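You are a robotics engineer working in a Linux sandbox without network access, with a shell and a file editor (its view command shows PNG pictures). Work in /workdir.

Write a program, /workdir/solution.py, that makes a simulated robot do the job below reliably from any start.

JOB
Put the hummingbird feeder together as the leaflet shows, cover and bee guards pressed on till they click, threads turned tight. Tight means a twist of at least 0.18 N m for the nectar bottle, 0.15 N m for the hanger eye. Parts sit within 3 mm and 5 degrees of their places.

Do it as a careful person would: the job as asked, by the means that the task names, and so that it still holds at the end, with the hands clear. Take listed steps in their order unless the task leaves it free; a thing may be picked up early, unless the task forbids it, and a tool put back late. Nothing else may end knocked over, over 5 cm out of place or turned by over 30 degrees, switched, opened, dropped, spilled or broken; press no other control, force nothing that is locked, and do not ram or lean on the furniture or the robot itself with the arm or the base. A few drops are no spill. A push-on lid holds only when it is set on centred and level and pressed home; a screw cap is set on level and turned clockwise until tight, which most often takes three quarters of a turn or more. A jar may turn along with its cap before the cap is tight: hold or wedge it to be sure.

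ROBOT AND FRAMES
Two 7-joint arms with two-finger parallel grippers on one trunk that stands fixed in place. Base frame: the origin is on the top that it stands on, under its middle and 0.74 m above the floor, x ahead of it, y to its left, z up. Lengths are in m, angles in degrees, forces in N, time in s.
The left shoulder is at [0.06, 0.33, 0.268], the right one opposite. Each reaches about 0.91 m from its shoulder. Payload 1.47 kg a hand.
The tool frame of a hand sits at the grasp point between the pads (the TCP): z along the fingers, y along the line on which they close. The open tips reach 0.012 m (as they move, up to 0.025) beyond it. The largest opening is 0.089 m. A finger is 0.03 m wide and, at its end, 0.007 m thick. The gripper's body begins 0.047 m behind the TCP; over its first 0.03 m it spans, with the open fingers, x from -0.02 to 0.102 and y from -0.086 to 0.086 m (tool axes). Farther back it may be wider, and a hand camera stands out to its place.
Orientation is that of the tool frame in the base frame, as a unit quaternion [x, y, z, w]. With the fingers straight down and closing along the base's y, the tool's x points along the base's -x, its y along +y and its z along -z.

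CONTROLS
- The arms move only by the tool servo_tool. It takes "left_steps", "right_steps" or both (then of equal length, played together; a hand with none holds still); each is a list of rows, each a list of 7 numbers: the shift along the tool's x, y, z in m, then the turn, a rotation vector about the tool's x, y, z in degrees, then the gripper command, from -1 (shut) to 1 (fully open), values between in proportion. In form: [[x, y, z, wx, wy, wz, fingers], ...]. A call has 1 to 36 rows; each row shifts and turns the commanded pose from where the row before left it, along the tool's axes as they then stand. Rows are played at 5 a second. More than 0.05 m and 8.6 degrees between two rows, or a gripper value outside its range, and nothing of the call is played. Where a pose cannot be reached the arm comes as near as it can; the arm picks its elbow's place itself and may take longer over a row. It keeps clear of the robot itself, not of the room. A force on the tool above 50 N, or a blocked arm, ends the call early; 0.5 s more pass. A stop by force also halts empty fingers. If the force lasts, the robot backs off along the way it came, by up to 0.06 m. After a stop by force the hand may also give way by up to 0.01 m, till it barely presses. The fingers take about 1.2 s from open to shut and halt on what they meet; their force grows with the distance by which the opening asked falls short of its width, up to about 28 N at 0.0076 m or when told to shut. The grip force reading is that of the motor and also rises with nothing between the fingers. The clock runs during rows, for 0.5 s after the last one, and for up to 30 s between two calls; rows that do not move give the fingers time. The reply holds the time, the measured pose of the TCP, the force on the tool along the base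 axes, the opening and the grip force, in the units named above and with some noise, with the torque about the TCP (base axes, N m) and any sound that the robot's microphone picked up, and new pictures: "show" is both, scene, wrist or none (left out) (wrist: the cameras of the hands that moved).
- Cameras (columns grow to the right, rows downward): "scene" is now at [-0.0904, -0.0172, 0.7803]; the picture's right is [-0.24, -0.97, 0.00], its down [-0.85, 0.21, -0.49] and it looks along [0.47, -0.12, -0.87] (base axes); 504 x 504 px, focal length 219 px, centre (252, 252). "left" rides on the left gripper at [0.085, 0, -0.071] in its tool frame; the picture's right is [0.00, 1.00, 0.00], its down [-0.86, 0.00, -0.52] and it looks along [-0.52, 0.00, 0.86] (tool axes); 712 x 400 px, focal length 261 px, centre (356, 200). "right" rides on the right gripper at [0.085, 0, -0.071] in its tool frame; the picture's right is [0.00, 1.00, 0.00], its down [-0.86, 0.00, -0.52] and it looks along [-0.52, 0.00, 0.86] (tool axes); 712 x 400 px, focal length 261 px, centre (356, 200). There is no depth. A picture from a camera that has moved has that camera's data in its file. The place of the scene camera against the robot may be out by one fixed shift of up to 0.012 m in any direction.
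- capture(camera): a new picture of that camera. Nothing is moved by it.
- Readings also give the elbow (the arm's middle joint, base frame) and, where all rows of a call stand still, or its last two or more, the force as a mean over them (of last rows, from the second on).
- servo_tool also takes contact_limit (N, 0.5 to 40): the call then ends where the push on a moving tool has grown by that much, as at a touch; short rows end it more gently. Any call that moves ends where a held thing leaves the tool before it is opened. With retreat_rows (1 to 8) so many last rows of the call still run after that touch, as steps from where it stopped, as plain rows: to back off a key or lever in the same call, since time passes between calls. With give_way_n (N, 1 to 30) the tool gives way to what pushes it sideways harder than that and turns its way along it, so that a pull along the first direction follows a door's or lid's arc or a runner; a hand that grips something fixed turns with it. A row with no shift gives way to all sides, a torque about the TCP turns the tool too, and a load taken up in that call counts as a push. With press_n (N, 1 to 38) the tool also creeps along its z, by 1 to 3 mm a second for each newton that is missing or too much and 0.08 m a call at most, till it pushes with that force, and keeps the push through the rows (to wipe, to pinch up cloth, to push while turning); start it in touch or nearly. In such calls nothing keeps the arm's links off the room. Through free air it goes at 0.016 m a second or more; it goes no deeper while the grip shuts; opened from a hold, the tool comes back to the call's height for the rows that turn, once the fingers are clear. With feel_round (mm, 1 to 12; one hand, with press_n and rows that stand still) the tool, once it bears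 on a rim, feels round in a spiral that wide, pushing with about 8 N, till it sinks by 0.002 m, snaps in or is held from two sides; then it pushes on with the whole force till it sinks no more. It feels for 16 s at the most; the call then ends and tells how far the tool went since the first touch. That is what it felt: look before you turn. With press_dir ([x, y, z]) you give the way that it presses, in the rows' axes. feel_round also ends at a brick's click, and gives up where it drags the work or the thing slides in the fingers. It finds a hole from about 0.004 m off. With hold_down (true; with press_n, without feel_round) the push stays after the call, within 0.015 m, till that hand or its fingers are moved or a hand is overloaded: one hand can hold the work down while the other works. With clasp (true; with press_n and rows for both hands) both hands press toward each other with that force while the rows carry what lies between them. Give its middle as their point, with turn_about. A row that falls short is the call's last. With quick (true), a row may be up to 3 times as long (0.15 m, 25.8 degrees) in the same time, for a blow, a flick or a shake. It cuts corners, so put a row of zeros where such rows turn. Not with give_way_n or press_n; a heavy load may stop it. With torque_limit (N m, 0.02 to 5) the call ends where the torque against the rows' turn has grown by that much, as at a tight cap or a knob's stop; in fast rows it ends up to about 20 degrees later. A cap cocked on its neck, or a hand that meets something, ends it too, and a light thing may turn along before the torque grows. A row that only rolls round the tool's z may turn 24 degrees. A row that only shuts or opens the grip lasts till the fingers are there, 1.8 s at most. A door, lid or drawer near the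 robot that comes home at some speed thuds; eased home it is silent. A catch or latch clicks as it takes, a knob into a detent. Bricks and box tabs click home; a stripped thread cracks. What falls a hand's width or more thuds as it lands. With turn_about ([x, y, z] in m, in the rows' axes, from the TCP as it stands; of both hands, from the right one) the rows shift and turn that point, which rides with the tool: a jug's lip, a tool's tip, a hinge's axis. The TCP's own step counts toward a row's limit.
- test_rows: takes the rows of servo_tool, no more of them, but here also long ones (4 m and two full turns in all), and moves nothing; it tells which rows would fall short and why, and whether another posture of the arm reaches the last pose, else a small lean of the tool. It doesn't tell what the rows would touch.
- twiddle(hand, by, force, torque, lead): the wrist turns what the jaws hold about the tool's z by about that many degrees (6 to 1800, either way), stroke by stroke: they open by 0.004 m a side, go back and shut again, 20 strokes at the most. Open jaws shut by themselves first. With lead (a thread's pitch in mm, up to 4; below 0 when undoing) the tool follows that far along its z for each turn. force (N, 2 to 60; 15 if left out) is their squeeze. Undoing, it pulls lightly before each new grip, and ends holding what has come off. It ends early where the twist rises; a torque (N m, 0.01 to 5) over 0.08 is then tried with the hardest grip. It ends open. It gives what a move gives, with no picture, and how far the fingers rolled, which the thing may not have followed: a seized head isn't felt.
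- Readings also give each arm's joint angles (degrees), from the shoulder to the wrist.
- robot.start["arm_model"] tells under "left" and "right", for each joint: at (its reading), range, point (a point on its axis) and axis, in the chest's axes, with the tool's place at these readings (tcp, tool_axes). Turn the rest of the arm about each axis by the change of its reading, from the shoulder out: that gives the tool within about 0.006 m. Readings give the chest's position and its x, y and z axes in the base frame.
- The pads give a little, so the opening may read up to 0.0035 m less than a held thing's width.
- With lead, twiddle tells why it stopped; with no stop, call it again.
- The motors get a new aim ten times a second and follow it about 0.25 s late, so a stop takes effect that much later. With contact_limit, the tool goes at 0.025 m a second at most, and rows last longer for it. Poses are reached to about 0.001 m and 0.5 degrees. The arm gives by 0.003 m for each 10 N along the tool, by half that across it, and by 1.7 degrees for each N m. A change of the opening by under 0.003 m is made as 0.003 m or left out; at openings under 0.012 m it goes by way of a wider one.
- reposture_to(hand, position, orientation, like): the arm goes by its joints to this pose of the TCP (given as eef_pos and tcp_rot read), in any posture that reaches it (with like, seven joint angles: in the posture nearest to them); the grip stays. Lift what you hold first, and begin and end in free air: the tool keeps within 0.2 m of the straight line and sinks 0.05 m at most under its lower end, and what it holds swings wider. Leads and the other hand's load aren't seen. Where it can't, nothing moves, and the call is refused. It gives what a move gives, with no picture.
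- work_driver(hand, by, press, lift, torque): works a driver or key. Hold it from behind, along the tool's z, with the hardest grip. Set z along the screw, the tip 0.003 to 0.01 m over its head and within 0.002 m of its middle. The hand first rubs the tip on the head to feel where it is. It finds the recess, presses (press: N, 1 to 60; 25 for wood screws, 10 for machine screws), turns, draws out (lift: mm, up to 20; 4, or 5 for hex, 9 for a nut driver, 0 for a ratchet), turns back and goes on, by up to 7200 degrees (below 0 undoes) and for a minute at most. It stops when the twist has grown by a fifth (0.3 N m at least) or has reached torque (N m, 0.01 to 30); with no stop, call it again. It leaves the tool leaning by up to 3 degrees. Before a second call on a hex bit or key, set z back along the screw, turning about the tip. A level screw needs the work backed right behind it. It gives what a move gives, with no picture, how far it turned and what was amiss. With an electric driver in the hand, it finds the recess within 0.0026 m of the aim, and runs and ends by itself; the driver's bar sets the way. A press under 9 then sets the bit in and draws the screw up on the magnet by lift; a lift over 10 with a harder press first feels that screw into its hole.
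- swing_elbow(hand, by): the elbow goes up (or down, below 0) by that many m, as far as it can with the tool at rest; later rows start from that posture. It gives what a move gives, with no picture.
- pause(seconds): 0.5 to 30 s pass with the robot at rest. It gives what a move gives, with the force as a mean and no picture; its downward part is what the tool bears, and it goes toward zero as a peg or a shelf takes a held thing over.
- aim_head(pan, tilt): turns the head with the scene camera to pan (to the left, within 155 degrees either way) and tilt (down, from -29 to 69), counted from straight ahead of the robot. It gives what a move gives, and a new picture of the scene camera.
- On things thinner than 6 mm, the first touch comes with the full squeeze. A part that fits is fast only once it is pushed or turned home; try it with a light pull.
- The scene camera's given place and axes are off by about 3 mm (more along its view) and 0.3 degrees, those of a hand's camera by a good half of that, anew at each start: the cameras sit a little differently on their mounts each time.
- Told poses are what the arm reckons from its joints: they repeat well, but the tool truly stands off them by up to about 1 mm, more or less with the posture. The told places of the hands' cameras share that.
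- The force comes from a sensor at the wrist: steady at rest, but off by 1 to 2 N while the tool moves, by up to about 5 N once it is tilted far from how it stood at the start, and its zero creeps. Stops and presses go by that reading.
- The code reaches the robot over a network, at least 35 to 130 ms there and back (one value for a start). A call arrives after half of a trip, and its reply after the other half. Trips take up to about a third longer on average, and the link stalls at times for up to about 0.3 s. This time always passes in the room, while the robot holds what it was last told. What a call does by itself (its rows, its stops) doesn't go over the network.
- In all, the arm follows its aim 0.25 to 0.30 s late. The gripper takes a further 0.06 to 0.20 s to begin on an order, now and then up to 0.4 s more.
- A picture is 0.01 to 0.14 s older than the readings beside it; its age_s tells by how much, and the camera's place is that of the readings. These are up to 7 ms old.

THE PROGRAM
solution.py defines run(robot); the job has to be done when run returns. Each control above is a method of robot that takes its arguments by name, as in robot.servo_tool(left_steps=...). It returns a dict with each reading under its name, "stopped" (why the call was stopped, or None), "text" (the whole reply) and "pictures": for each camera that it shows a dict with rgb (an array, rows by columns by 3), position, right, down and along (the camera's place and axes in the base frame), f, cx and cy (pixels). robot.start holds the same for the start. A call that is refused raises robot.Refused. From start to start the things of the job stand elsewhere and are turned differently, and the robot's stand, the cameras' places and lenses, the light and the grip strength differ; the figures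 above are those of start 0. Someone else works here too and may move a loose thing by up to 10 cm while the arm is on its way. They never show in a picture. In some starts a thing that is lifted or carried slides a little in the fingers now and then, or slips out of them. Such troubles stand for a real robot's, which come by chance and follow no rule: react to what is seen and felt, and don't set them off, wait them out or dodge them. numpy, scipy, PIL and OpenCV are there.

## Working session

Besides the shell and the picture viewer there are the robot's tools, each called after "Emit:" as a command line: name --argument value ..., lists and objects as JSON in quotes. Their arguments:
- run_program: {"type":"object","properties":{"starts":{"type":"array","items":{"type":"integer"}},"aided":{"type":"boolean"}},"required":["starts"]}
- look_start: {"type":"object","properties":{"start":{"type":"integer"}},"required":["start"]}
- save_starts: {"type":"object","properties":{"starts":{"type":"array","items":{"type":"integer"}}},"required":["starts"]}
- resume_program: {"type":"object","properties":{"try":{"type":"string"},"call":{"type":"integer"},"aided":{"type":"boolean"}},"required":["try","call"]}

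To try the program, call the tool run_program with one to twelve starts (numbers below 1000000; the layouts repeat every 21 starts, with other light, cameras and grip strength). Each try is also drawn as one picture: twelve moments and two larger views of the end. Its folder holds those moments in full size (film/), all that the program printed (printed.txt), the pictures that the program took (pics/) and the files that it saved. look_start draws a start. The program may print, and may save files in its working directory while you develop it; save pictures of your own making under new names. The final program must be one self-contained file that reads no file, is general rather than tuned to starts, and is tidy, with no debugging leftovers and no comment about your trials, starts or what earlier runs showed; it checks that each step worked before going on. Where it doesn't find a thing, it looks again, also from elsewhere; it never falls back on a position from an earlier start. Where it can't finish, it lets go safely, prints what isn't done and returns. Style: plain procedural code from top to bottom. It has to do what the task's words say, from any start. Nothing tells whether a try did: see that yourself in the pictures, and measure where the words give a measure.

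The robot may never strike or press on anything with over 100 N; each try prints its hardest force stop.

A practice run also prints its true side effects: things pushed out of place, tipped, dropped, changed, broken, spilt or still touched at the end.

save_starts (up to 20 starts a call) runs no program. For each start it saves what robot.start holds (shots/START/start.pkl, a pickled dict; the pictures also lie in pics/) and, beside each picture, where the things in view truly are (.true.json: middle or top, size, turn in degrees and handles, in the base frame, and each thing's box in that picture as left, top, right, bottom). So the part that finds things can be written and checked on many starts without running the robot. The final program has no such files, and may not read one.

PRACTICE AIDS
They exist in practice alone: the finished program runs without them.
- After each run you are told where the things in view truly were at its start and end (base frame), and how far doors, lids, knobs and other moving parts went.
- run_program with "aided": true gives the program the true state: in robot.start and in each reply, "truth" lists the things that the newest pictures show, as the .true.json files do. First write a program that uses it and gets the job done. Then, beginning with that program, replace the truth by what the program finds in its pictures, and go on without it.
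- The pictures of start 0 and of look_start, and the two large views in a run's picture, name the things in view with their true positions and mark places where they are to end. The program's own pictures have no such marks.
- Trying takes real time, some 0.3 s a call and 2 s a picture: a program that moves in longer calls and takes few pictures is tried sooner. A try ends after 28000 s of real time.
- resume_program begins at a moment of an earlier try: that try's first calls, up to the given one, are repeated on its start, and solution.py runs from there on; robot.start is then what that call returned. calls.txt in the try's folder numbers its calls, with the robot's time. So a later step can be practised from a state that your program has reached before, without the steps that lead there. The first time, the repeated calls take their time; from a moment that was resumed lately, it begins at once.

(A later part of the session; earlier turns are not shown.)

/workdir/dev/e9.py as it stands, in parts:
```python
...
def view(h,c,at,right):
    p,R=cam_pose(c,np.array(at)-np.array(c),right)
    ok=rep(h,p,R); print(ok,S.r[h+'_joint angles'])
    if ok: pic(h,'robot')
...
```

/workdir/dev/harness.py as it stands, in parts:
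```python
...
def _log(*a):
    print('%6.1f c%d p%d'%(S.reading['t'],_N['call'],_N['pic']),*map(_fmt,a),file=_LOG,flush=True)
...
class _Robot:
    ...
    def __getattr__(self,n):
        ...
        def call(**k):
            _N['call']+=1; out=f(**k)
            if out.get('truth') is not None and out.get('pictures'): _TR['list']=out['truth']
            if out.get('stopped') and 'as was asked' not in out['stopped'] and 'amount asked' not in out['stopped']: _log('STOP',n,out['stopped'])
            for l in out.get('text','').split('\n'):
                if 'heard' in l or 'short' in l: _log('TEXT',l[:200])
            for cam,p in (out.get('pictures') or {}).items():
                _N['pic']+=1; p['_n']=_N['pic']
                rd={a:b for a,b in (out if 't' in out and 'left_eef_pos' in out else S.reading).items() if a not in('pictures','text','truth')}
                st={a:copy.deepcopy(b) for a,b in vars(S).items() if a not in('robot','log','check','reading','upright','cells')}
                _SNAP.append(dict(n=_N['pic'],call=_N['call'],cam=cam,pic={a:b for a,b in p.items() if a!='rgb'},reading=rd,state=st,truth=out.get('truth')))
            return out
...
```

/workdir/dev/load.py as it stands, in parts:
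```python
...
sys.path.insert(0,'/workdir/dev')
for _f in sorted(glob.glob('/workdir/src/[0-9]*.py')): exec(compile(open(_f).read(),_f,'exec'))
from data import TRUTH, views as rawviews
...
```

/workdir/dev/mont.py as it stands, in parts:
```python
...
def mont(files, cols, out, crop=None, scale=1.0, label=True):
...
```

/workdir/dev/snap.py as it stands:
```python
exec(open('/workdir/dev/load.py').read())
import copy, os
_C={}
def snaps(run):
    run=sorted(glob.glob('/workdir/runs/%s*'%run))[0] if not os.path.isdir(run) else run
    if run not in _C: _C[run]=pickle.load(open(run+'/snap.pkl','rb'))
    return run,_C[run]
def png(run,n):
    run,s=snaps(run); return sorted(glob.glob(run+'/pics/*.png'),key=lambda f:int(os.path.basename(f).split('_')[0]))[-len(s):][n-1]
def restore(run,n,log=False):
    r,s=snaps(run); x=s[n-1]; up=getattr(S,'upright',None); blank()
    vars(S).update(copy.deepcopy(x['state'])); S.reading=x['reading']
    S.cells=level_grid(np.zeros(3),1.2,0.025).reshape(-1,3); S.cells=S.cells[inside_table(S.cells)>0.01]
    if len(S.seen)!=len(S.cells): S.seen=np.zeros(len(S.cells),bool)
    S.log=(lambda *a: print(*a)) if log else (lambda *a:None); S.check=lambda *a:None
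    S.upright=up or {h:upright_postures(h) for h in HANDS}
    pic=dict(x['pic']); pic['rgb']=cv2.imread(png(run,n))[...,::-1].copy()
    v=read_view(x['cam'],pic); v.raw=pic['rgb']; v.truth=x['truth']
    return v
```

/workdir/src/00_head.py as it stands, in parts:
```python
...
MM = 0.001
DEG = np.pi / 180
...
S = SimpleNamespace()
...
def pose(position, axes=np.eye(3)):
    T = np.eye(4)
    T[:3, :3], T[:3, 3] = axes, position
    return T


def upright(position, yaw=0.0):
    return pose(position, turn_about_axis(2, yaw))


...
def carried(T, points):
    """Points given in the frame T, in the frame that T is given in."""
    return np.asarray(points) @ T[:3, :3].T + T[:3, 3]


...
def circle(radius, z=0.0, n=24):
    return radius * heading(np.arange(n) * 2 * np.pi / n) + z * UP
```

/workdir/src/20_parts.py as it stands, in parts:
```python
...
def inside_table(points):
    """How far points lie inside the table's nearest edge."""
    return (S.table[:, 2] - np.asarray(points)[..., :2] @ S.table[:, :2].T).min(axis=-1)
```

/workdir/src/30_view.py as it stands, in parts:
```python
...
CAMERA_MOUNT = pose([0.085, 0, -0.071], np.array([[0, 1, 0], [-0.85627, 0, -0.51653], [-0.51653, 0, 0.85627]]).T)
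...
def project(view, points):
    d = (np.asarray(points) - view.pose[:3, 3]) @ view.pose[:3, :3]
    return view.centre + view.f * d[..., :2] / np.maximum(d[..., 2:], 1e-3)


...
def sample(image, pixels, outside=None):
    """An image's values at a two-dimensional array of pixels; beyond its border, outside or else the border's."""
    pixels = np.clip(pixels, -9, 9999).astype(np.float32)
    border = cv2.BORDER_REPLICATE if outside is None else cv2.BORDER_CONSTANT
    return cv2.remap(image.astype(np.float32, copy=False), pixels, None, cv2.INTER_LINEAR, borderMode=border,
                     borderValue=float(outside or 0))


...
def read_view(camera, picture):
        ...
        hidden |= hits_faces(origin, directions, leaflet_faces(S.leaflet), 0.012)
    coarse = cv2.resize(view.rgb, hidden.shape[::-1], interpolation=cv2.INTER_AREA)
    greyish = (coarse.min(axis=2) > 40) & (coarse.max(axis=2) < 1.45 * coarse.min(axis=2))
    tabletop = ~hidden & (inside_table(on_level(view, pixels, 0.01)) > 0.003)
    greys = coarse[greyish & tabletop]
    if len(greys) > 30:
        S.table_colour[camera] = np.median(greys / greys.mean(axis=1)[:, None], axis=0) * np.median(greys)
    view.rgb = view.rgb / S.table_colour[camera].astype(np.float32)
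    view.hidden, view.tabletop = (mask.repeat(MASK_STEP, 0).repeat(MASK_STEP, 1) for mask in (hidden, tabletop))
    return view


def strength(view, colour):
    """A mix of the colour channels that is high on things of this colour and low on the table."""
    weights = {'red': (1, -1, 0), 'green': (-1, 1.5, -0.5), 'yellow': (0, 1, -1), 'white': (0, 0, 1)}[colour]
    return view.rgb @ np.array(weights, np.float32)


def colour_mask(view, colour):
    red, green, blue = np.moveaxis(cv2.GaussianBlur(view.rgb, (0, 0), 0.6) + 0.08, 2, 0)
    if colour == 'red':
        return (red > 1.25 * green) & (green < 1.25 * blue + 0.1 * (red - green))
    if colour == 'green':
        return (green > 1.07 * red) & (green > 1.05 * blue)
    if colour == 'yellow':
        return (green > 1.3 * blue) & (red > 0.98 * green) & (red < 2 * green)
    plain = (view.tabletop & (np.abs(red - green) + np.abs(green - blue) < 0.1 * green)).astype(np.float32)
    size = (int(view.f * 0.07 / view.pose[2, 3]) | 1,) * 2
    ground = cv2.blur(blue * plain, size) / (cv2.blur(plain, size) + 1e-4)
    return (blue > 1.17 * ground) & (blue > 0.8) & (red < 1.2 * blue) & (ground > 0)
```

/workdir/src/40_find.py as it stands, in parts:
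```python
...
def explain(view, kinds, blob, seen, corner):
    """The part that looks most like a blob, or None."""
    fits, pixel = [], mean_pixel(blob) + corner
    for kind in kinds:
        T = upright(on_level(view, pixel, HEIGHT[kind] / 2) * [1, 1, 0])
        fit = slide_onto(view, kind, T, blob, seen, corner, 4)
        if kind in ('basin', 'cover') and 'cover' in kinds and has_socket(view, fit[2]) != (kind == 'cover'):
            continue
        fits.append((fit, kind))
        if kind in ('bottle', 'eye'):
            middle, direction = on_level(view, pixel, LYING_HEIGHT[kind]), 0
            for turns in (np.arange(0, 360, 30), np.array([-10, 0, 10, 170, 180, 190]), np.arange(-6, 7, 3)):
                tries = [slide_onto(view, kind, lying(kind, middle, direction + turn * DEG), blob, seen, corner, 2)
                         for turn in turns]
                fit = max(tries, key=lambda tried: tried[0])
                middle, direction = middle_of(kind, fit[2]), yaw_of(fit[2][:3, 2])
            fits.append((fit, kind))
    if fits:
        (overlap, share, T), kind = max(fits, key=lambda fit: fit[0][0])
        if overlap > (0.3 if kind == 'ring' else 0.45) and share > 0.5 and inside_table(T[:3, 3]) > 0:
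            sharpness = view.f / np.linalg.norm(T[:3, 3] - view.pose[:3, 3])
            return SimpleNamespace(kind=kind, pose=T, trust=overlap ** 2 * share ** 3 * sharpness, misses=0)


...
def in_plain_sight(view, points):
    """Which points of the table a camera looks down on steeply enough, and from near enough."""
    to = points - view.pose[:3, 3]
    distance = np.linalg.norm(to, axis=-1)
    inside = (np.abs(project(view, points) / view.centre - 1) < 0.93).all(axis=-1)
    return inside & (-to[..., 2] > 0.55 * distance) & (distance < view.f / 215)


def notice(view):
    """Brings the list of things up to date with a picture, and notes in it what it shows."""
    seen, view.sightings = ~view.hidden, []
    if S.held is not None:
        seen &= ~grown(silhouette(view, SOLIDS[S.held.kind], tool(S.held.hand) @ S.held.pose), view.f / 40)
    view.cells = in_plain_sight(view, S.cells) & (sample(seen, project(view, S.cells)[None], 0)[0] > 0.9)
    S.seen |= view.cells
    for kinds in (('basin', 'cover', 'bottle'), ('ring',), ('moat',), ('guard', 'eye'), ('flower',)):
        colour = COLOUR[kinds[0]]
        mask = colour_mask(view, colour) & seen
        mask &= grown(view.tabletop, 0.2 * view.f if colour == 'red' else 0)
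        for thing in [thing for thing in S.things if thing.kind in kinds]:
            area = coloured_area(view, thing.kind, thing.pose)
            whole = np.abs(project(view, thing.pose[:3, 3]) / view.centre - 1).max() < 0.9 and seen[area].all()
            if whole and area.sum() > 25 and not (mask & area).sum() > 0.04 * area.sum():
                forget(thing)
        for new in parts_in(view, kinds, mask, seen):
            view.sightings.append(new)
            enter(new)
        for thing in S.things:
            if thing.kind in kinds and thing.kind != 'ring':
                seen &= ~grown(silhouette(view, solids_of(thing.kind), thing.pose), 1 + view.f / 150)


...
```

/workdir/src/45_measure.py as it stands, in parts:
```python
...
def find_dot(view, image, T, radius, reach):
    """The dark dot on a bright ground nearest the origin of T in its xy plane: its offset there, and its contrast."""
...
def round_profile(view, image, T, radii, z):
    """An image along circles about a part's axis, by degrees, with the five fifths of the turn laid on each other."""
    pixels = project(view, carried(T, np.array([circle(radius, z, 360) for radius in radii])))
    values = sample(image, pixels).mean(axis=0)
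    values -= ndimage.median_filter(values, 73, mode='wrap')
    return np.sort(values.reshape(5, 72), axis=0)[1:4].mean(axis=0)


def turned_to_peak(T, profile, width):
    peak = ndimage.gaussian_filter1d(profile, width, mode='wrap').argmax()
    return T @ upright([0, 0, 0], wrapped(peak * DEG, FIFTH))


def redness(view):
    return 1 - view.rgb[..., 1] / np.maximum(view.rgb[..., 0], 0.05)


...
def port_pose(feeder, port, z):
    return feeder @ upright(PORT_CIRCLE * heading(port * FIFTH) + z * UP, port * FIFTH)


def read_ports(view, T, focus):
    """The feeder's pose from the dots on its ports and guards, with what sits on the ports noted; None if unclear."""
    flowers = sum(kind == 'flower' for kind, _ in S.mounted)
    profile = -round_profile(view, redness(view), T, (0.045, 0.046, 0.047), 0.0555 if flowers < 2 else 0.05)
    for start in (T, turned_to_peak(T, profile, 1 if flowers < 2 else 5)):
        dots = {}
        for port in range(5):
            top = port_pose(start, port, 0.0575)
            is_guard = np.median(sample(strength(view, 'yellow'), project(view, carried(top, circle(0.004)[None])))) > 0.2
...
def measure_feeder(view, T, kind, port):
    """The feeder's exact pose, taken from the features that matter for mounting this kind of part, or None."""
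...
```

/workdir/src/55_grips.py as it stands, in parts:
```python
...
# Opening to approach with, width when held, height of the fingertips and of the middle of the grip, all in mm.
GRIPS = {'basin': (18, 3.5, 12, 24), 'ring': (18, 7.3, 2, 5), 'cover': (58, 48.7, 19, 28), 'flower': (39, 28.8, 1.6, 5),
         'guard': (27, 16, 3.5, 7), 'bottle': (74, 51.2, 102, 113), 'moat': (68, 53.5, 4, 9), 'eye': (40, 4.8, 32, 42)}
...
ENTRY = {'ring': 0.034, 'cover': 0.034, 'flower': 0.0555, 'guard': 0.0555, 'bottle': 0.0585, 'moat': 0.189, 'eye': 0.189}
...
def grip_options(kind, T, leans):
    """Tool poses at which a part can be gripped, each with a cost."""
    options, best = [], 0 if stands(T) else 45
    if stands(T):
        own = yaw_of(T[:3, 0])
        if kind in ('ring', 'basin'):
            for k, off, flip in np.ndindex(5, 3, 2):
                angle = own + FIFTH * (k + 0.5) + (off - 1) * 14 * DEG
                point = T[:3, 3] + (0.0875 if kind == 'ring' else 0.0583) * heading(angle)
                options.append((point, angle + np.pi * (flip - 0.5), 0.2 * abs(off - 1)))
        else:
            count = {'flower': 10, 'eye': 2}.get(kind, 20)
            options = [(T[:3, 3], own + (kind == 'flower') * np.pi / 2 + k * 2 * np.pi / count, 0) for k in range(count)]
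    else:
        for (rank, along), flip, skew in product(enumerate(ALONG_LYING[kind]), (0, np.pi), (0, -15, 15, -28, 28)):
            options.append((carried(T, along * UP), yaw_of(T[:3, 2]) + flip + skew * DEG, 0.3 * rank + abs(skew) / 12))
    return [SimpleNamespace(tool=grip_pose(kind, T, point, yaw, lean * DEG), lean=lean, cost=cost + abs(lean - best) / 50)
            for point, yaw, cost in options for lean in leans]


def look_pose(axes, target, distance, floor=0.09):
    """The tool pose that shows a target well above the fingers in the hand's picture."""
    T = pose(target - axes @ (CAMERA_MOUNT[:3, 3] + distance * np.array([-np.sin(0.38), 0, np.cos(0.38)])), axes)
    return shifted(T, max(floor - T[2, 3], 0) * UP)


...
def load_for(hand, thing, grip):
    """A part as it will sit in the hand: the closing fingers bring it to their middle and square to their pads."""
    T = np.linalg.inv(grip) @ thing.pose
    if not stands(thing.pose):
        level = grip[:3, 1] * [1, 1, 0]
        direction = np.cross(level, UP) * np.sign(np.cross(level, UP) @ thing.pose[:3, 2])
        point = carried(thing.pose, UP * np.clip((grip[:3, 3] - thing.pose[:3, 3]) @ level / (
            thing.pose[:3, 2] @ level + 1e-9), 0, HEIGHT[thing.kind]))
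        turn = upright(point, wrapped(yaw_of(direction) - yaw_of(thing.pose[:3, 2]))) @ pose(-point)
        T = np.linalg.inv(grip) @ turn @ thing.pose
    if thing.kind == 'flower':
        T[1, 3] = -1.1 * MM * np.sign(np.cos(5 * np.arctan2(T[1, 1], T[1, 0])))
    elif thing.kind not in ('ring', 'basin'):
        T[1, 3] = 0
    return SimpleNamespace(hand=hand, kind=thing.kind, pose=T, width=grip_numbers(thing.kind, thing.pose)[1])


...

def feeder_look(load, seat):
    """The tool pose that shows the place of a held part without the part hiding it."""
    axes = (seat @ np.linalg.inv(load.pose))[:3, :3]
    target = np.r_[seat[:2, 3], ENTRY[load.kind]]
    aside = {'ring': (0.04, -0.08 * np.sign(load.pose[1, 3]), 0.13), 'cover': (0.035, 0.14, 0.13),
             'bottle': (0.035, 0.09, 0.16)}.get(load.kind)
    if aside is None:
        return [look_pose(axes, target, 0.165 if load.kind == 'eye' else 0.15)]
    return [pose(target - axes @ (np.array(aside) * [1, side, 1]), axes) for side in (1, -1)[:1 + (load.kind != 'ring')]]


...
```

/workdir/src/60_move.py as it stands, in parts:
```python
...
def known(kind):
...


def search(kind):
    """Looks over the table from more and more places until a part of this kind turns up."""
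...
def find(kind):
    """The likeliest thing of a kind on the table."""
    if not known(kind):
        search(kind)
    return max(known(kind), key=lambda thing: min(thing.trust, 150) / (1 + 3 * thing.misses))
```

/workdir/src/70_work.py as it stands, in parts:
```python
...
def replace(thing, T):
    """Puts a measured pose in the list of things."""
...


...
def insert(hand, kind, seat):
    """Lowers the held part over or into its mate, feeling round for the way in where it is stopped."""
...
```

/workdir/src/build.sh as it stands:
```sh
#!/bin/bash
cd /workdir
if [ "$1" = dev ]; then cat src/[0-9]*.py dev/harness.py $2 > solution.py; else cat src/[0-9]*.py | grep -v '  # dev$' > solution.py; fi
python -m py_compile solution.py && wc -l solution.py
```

View /workdir/tmp/m.png

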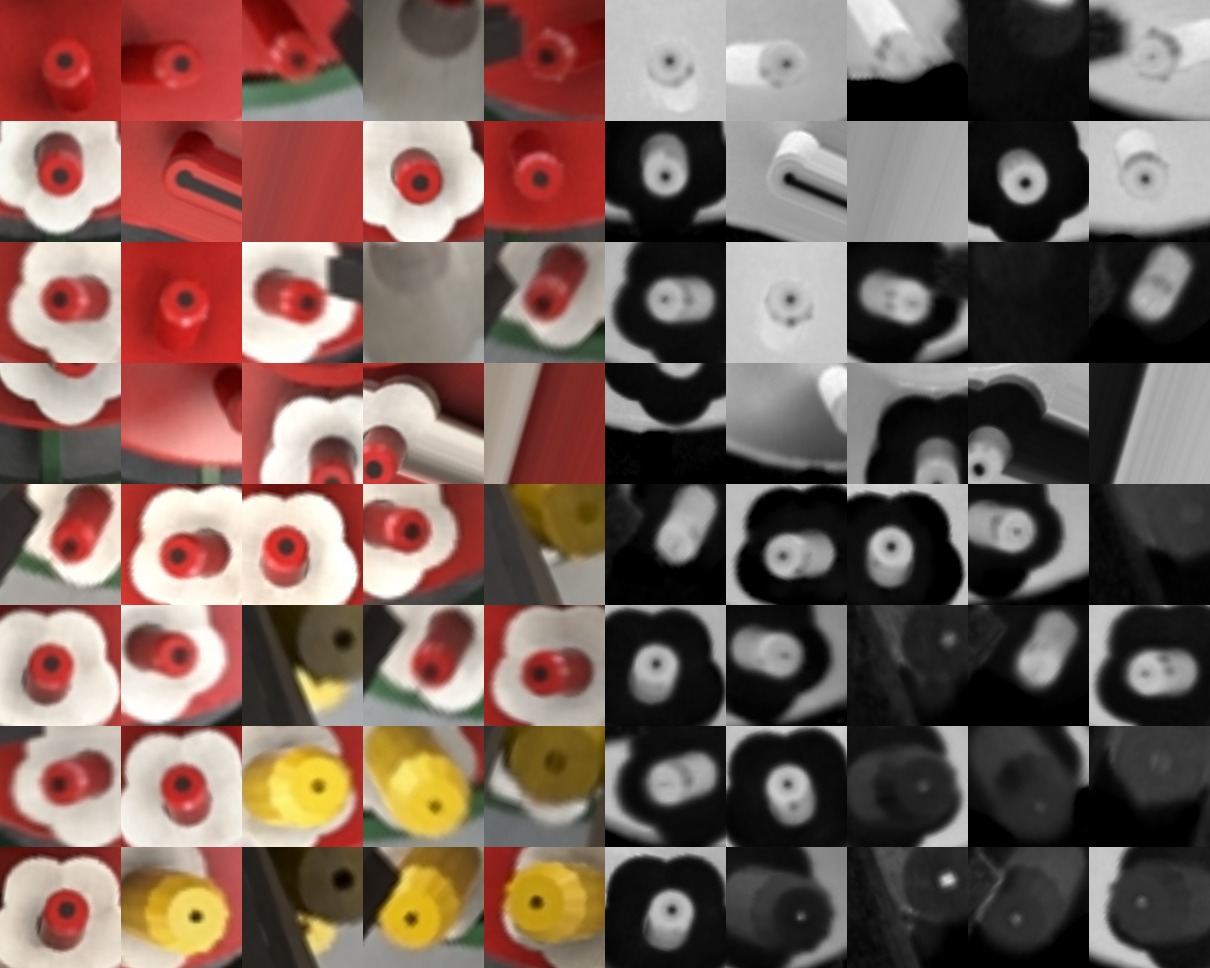

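```bash
cd /workdir
cat > solution.py <<'E'
import numpy as np
def run(robot):
    r=robot.start; print(r['right_eef_pos'],r['right_gripper_width'],r['right_wrist_force'])
    g=2*0.018/0.0888-1
    for k in range(3):
        n=int((r['right_eef_pos'][2]-0.0267)/0.004)+1; d=(r['right_eef_pos'][2]-0.0267)/n
        r=robot.servo_tool(right_steps=[[0,0,d,0,0,0,g]]*n,contact_limit=5,show='wrist' if k==0 else 'none')
        print(r['stopped'],r['right_eef_pos'],r['right_gripper_width'],r['right_wrist_force'],r['right_ft_torque'])
E
python - <<'E'
exec(open('/workdir/dev/snap.py').read())
r,s=snaps('017')
for x in s[13:30]:
    print(x['n'],[(round(t.pose[0,3],2),round(t.pose[1,3],2),round(t.trust)) for t in x['state']['things'] if t.kind=='flower'])
E
```

```text
14 [(np.float64(0.63), np.float64(-0.48), 377), (np.float64(0.68), np.float64(-0.42), 385), (np.float64(0.71), np.float64(-0.35), 305), (np.float64(0.46), np.float64(-0.08), 521), (np.float64(0.6), np.float64(-0.12), 386)]
15 [(np.float64(0.63), np.float64(-0.48), 377), (np.float64(0.68), np.float64(-0.42), 385), (np.float64(0.71), np.float64(-0.35), 305), (np.float64(0.46), np.float64(-0.08), 521), (np.float64(0.6), np.float64(-0.12), 386)]
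16 [(np.float64(0.63), np.float64(-0.48), 377), (np.float64(0.68), np.float64(-0.42), 385), (np.float64(0.46), np.float64(-0.08), 521), (np.float64(0.71), np.float64(-0.34), 764), (np.float64(0.6), np.float64(-0.12), 489)]
17 [(np.float64(0.63), np.float64(-0.48), 377), (np.float64(0.68), np.float64(-0.42), 385), (np.float64(0.46), np.float64(-0.08), 521), (np.float64(0.6), np.float64(-0.12), 489), (np.float64(0.71), np.float64(-0.34), 765)]
18 [(np.float64(0.63), np.float64(-0.48), 377), (np.float64(0.68), np.float64(-0.42), 385), (np.float64(0.46), np.float64(-0.08), 521), (np.float64(0.6), np.float64(-0.12), 489), (np.float64(0.71), np.float64(-0.34), 989)]
19 [(np.float64(0.63), np.float64(-0.48), 377), (np.float64(0.68), np.float64(-0.42), 385), (np.float64(0.46), np.float64(-0.08), 521), (np.float64(0.6), np.float64(-0.12), 489), (np.float64(0.71), np.float64(-0.34), 989), (np.float64(-0.06), np.float64(0.19), 134), (np.float64(-0.14), np.float64(0.32), 166)]
20 [(np.float64(0.63), np.float64(-0.48), 377), (np.float64(0.68), np.float64(-0.42), 385), (np.float64(0.46), np.float64(-0.08), 521), (np.float64(0.6), np.float64(-0.12), 489), (np.float64(0.71), np.float64(-0.34), 989), (np.float64(-0.06), np.float64(0.19), 134), (np.float64(-0.14), np.float64(0.32), 166)]
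21 [(np.float64(0.63), np.float64(-0.48), 377), (np.float64(0.68), np.float64(-0.42), 385), (np.float64(0.46), np.float64(-0.08), 521), (np.float64(0.6), np.float64(-0.12), 489), (np.float64(0.71), np.float64(-0.34), 989), (np.float64(-0.06), np.float64(0.19), 134), (np.float64(-0.14), np.float64(0.32), 166)]
22 [(np.float64(0.63), np.float64(-0.48), 377), (np.float64(0.68), np.float64(-0.42), 385), (np.float64(0.46), np.float64(-0.08), 521), (np.float64(0.6), np.float64(-0.12), 489), (np.float64(0.71), np.float64(-0.34), 989), (np.float64(-0.14), np.float64(0.32), 166)]
23 [(np.float64(0.63), np.float64(-0.48), 377), (np.float64(0.68), np.float64(-0.42), 385), (np.float64(0.46), np.float64(-0.08), 521), (np.float64(0.71), np.float64(-0.34), 989), (np.float64(-0.14), np.float64(0.32), 166)]
24 [(np.float64(0.46), np.float64(-0.08), 521), (np.float64(0.71), np.float64(-0.34), 989), (np.float64(-0.14), np.float64(0.32), 166), (np.float64(0.67), np.float64(-0.41), 938)]
25 [(np.float64(0.71), np.float64(-0.34), 989), (np.float64(-0.14), np.float64(0.32), 166), (np.float64(0.67), np.float64(-0.41), 938), (np.float64(0.46), np.float64(-0.07), 693)]
26 [(np.float64(0.71), np.float64(-0.34), 989), (np.float64(-0.14), np.float64(0.32), 166), (np.float64(0.67), np.float64(-0.41), 938), (np.float64(0.46), np.float64(-0.07), 693), (np.float64(0.6), np.float64(-0.12), 678)]
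27 [(np.float64(-0.14), np.float64(0.32), 166), (np.float64(0.46), np.float64(-0.07), 693), (np.float64(0.6), np.float64(-0.12), 678), (np.float64(0.67), np.float64(-0.42), 1190)]
28 [(np.float64(-0.14), np.float64(0.32), 166), (np.float64(0.46), np.float64(-0.07), 693), (np.float64(0.6), np.float64(-0.12), 678), (np.float64(0.67), np.float64(-0.42), 1190)]
29 [(np.float64(-0.14), np.float64(0.32), 166), (np.float64(0.46), np.float64(-0.07), 693), (np.float64(0.6), np.float64(-0.12), 678), (np.float64(0.67), np.float64(-0.42), 1190)]
30 [(np.float64(0.46), np.float64(-0.07), 693), (np.float64(0.6), np.float64(-0.12), 678), (np.float64(0.67), np.float64(-0.42), 1190)]
```

Emit:
resume_program --try "017_start77" --call 32

```text
start 77: the program ran to its end; ended at 53 s after 3 calls; force stops 0; side effects: feeder perch is still touched; picture: runs/018_start77/film.png
truly, at the start (base frame, m): feeder basin middle [0.403, -0.203, 0.017], turned -141.0 degrees; perch ring middle [0.569, -0.3, 0.006], turned -44.0 degrees; feeder flower middle [0.63, -0.475, 0.004], turned -162.0 degrees; feeder flower middle [0.598, -0.121, 0.004], turned 19.0 degrees; feeder flower middle [0.461, -0.075, 0.004], turned -94.0 degrees; feeder flower middle [0.671, -0.416, 0.004], turned 112.0 degrees; feeder flower middle [0.707, -0.344, 0.004], turned -99.0 degrees; ant moat middle [0.685, -0.165, 0.007], turned 50.0 degrees; feeder cover middle [0.248, -0.124, 0.018], turned -139.0 degrees; bee guard middle [0.514, -0.163, 0.007], turned -121.0 degrees; bee guard middle [0.381, 0.192, 0.007], turned 22.0 degrees; bee guard middle [0.656, -0.064, 0.007], turned -48.0 degrees; nectar bottle middle [0.171, 0.057, 0.026], turned 115.0 degrees; hanger eye middle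 [0.493, 0.064, 0.011], turned 23.0 degrees; leaflet middle [0.389, -0.526, 0.133], turned 135.0 degrees
truly, at the end (base frame, m): feeder basin middle [0.403, -0.203, 0.017], turned -141.0 degrees; perch ring middle [0.57, -0.3, 0.006], turned -44.0 degrees; feeder flower middle [0.63, -0.475, 0.004], turned -162.0 degrees; feeder flower middle [0.598, -0.121, 0.004], turned 19.0 degrees; feeder flower middle [0.461, -0.075, 0.004], turned -94.0 degrees; feeder flower middle [0.671, -0.416, 0.004], turned 112.0 degrees; feeder flower middle [0.707, -0.344, 0.004], turned -99.0 degrees; ant moat middle [0.685, -0.165, 0.007], turned 50.0 degrees; feeder cover middle [0.248, -0.124, 0.018], turned -139.0 degrees; bee guard middle [0.514, -0.163, 0.007], turned -121.0 degrees; bee guard middle [0.381, 0.192, 0.007], turned 22.0 degrees; bee guard middle [0.656, -0.064, 0.007], turned -48.0 degrees; nectar bottle middle [0.171, 0.057, 0.026], turned 115.0 degrees; hanger eye middle [0.493, 0.064, 0.011], turned 23.0 degrees; leaflet middle [0.389, -0.526, 0.133], turned 135.0 degrees
[0.6468, -0.2639, 0.0664] 0.0178 [0.0, -0.3, -0.1]
stopped in row 10 (right hand): the force on the tool changed by as much as was asked; the commanded pose now lies on the row's line, as far along as the tool got [0.6473, -0.2637, 0.0298] 0.0178 [0.5, -0.3, 0.8] [0.03, 0.05, 0.0]
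stopped in row 1 (right hand): the force on the tool changed by as much as was asked; the commanded pose now lies on the row's line, as far along as the tool got [0.6476, -0.2636, 0.0298] 0.0178 [0.1, 0.0, 0.8] [-0.01, 0.03, -0.01]
stopped in row 1 (right hand): the force on the tool changed by as much as was asked; the commanded pose now lies on the row's line, as far along as the tool got [0.6479, -0.2636, 0.0297] 0.0178 [0.3, -0.2, 0.7] [0.02, 0.03, -0.01]
```

```bash
cd /workdir; ls runs/018_start77/pics; python - <<'E'
exec(open('/workdir/dev/snap.py').read())
f=sorted(glob.glob('runs/018_start77/pics/*right.png'))
mont([f[-1],png('017',19),png('017',17),png('017',29)],2,'tmp/m.png')
E
```

```text
040_right.json
040_right.png
```

View /workdir/tmp/m.png

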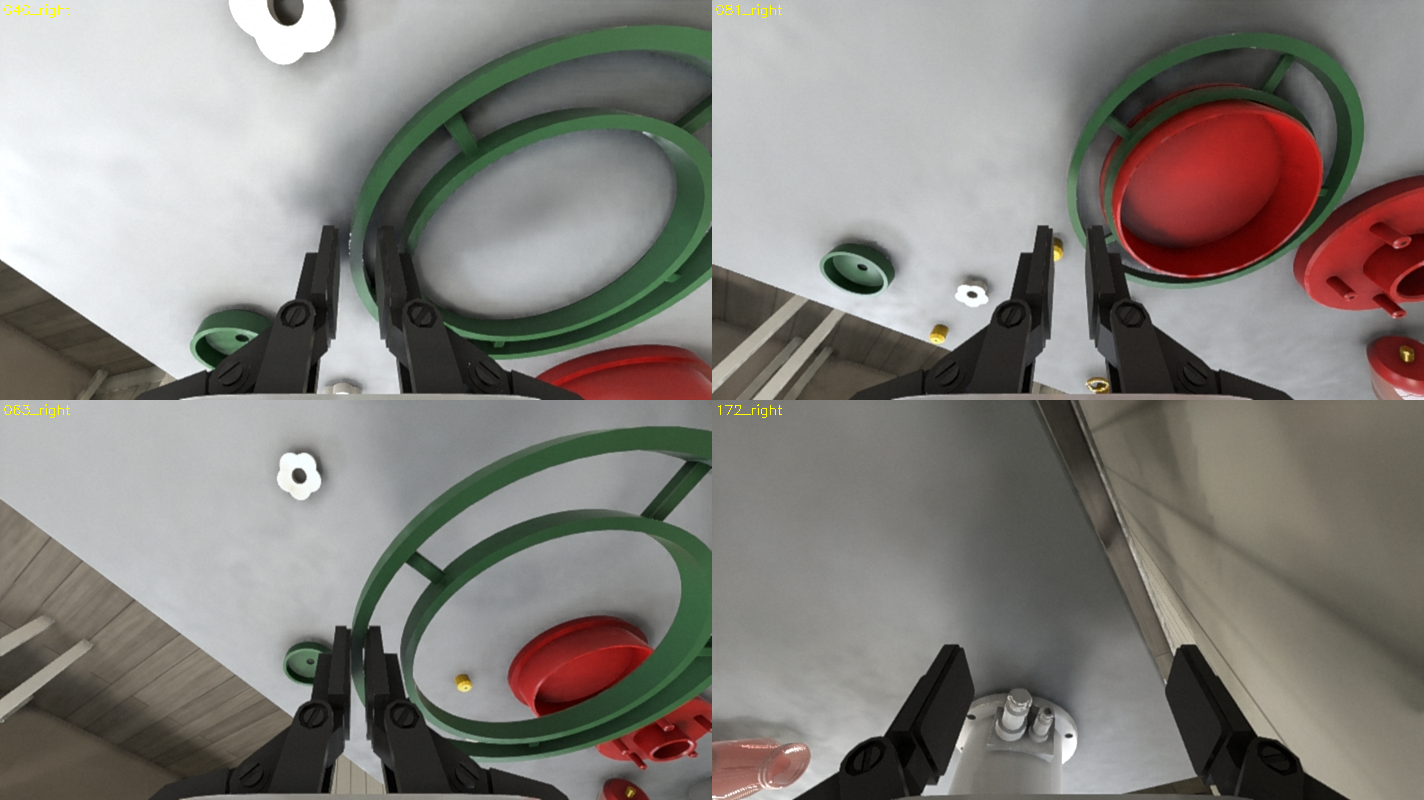

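```bash
cd /workdir; python - <<'E'
exec(open('/workdir/dev/snap.py').read())
for n in (22,23):
    v=restore('017',n); before=list(S.things); 
    import types
    old=forget
    def forget(t):
        p=project(v,t.pose[:3,3]); print(n,'forget',t.kind,t.pose[:2,3],p,in_plain_sight(v,t.pose[:3,3])); old(t)
    notice(v); forget=old
mont([png('017',22),png('017',23)],2,'tmp/m.png')
E
```

```text
22 forget flower [ 0.596 -0.118] [132.568 221.944] True
```

View /workdir/tmp/m.png

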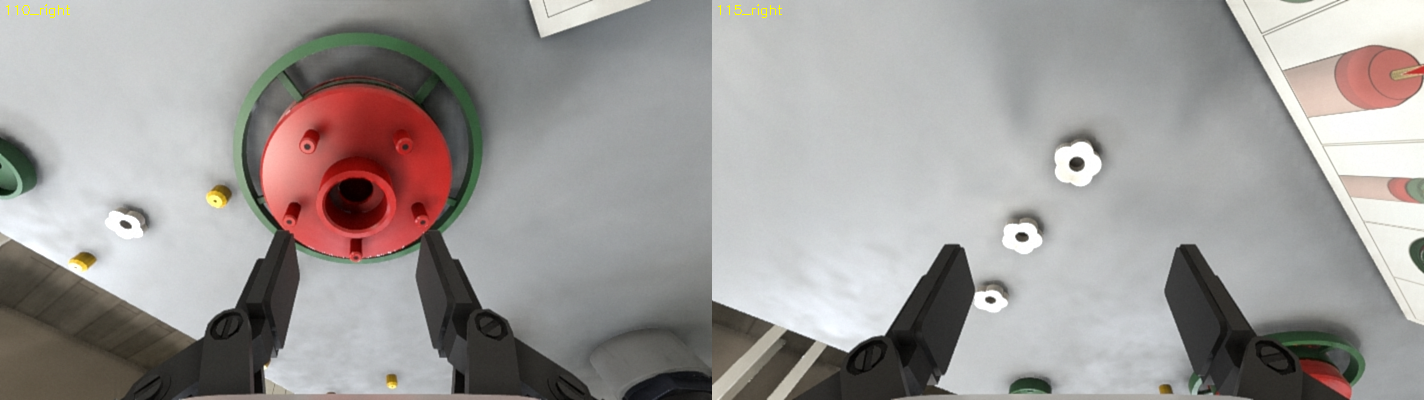

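```bash
cd /workdir; cat > dev/ed.py <<'E'
import glob
def rep(old,new,n=1):
    hits=[f for f in sorted(glob.glob('/workdir/src/[0-9]*.py'))+['/workdir/dev/harness.py'] if old in open(f).read()]
    assert len(hits)==1,(hits,old[:70])
    s=open(hits[0]).read(); assert s.count(old)==n,(s.count(old),old[:70])
    open(hits[0],'w').write(s.replace(old,new))
def fn(name,new):
    """replace a whole top-level function"""
    import re
    for f in sorted(glob.glob('/workdir/src/[0-9]*.py')):
        s=open(f).read(); m=re.search(r'^def %s\(.*?(?=^\n\n\S|\Z)'%name,s,re.S|re.M)
        if m:
            tail=s[m.end():]
            body=new.strip('\n')+'\n' if new.strip() else ''
            if not body: tail=tail[2:]
            elif not tail: body+='\n\n'
            open(f,'w').write(s[:m.start()]+body+tail); return
    assert 0,name
E
python - <<'E'
import sys; sys.path.insert(0,'dev')
from ed import *
rep("""    return (blue > 1.17 * ground) & (blue > 0.8) & (red < 1.2 * blue) & (ground > 0)""",
"""    least = np.clip((ground + 0.08 + view.brightest) / 2, 1.08 * ground, 1.17 * ground)
    return (blue > least) & (blue > 0.8) & (red < 1.2 * blue) & (ground > 0)""")
rep("""    view.hidden, view.tabletop = (mask""","""    view.brightest = 255 / S.table_colour[camera][2]
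    view.hidden, view.tabletop = (mask""")
rep("""        if overlap > (0.3 if kind == 'ring' else 0.45) and share > 0.5 and inside_table(T[:3, 3]) > 0:
            sharpness = view.f / np.linalg.norm(T[:3, 3] - view.pose[:3, 3])
""","""        distance = np.linalg.norm(T[:3, 3] - view.pose[:3, 3])
        steep = view.pose[2, 3] > (0.42 if kind == 'flower' else 0.25) * distance
        if overlap > (0.3 if kind == 'ring' else 0.45) and share > 0.5 and steep and inside_table(T[:3, 3]) > 0:
            sharpness = view.f / distance
""")
rep("min(thing.trust, 150) / (1 + 3 * thing.misses)","thing.trust / (1 + 9 * thing.misses)")
rep("""    view.cells = in_plain_sight""","""    view.clear = seen.copy()
    view.cells = in_plain_sight""")
rep("'ring': (18, 7.3, 2, 5)","'ring': (16, 7.3, 2.5, 5)")
rep("(0.0875 if kind == 'ring' else 0.0583)","(0.089 if kind == 'ring' else 0.0583)")
rep("""    elif thing.kind not in ('ring', 'basin'):
        T[1, 3] = 0""","""    else:
        T[1, 3] = np.sign(T[1, 3]) * {'ring': 0.087, 'basin': 0.0575}.get(thing.kind, 0)""")
rep("""def look_pose(axes, target, distance, floor=0.09):
    \"\"\"The tool pose that shows a target well above the fingers in the hand's picture.\"\"\"
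    T = pose(target - axes @ (CAMERA_MOUNT[:3, 3] + distance * np.array([-np.sin(0.38), 0, np.cos(0.38)])), axes)""",
"""def look_pose(axes, target, distance, floor=0.09, slant=0.38):
    \"\"\"The tool pose that shows a target well above the fingers in the hand's picture.\"\"\"
    T = pose(target - axes @ (CAMERA_MOUNT[:3, 3] + distance * np.array([-np.sin(slant), 0, np.cos(slant)])), axes)""")
rep("def feeder_look(load, seat):","def feeder_look(load, feeder, seat):")
rep("feeder_look(load, seat):\n            stops","feeder_look(load, feeder, seat):\n            stops")
rep("    target = np.r_[seat[:2, 3], ENTRY[load.kind]]","    target = np.r_[feeder.pose[:2, 3], ENTRY[load.kind]]")
rep("""        return [look_pose(axes, target, 0.165 if load.kind == 'eye' else 0.15)]""",
"""        return [look_pose(axes, target, 0.165 if load.kind == 'eye' else 0.155, slant=0.38 if target[2] > 0.1 else 0.26)]""")
fn('read_ports','''
def port_dots(view, T):
    """Where the picture shows the dark dots on the ports or on their guards, by port, if the feeder is about at T."""
    dots = {}
    for port in range(5):
        round_it = project(view, carried(port_pose(T, port, 0.0575), circle(0.004)[None]))
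        guarded = np.median(sample(strength(view, 'yellow'), round_it)) > 0.2
        top = port_pose(T, port, 0.0598 if guarded else 0.0555)
        offset, contrast = find_dot(view, view.rgb[..., 0], top, (1.3 if guarded else 1.8) * MM, 3.5 * MM)
        S.log('dot', port, guarded, offset[:2] / MM, contrast)  # dev
        if contrast > 0.15 and sample(view.clear, round_it, 0).mean() > 0.7:
            dots[port] = carried(top, offset)
    return dots


def read_ports(view, T, focus):
    """The feeder's pose from the dots on its ports and guards, or None if they are unclear."""
    flowers = sum(kind == 'flower' for kind, _ in S.mounted)
    profile = -round_profile(view, redness(view), T, (0.045, 0.046, 0.047), 0.0555 if flowers < 2 else 0.05)
    turns = [T @ upright([0, 0, 0], turn * DEG) for turn in range(-36, 36, 6)]
    for start in [T, turned_to_peak(T, profile, 1 if flowers < 2 else 5)] + turns:
        dots = port_dots(view, start)
        weights = np.array([[2 if port == focus else 1] for port in dots])

        def moved(x):
            return start @ upright([x[0], x[1], 0], x[2])

        def misfit(x):
            gaps = [(port_pose(moved(x), port, 0)[:2, 3] - dot[:2]) / MM for port, dot in dots.items()]
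            return np.r_[(np.array(gaps) * weights).ravel(), x[:2] / MM / 8]

        if len(dots) > 1:
            fit = least_squares(misfit, np.zeros(3), loss='soft_l1', f_scale=0.5, x_scale=[MM, MM, DEG])
            gaps = np.linalg.norm(fit.fun[:-2].reshape(-1, 2) / weights, axis=1)
            S.log('dots fit', fit.x / [MM, MM, DEG], gaps)  # dev
            if (gaps < 0.8).sum() >= min(3, len(dots)) and np.linalg.norm(fit.x[:2]) < 2.5 * MM:
                return moved(fit.x)
    return None
''')
rep("""        S.log('dot', port, guarded, offset[:2] / MM, contrast)  # dev
""","")
rep("""            if out.get('stopped') and 'as was asked' not in out['stopped'] and 'amount asked' not in out['stopped']: _log('STOP',n,out['stopped'])
""","""            if out.get('stopped') and 'as was asked' not in out['stopped'] and 'amount asked' not in out['stopped']: _log('STOP',n,out['stopped'])
            if S.held is not None and 'left_gripper_width' in out:
                w=out[S.held.hand+'_gripper_width']
                if abs(w-_N.get('w',w))>0.0008 and _N.get('id')==id(S.held): _log('WIDTH',n,_N['w']/MM,w/MM)
                _N['w']=w; _N['id']=id(S.held)
""")
E
python - <<'E'
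exec(open('/workdir/dev/snap.py').read())
for n in (24,27,31,34,36,39,41,43,45,50,52,54,56,60,61,64,67,69,72,75,78):
    v=restore('017',n); notice(v); f=known('basin')[0]; S.log=lambda *a: print('   ',n,*a) if a[0]=='dots fit' else None
    t=time.time(); T=measure_feeder(v,upright(f.pose[:3,3],S.feeder_yaw),'flower',0)
    if T is None: print(n,'FAIL')
E
```

```text
    24 dots fit [0.233 0.102 0.069] [0.087 0.081 0.349]
    27 dots fit [-0.194 -0.199 -0.477] [0.081 0.028 0.06 ]
    31 dots fit [-0.248  0.089 -0.11 ] [0.113 0.336 0.147]
    34 dots fit [ 0.095  0.401 -0.461] [0.023 0.074 0.143]
    36 dots fit [-0.237  0.284 -0.478] [0.108 0.254 0.157 0.048]
    39 dots fit [0.187 0.334 0.457] [0.006 0.13  0.108]
    41 dots fit [0.24  0.418 0.451] [0.02  0.077]
    43 dots fit [0.234 0.416 0.475] [0.026 0.104]
    45 dots fit [0.229 0.356 0.488] [0.033 0.057 0.123]
    50 dots fit [0.183 0.326 0.407] [0.024 0.105 0.077]
    52 dots fit [0.197 0.331 0.484] [0.018 0.072]
    54 dots fit [0.093 0.372 0.436] [0.031 0.077 0.202]
    56 dots fit [0.156 0.332 0.405] [0.011 0.048]
    60 dots fit [-0.129 -0.006  0.433] [0.037 0.069 0.124 0.031]
    61 dots fit [-0.162 -0.135  0.016] [0.024 0.033 0.098]
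    64 dots fit [-0.424  0.143 -0.883] [0.105 0.23  0.276 0.417]
    67 dots fit [ 0.085 -0.11   0.022] [0.031 0.048 0.023 0.066]
    69 dots fit [-0.225 -0.109  0.031] [0.119 0.038 0.104]
    72 dots fit [-0.034  0.423 -0.109] [0.032 0.094 0.081 0.152]
    75 dots fit [-0.165  0.124 -0.263] [0.095 0.309 0.1  ]
    78 dots fit [ 0.348 -0.112  0.261] [0.167 0.366 0.446 0.356]
```

```bash
cd /workdir; src/build.sh dev
```

```text
1974 solution.py
```

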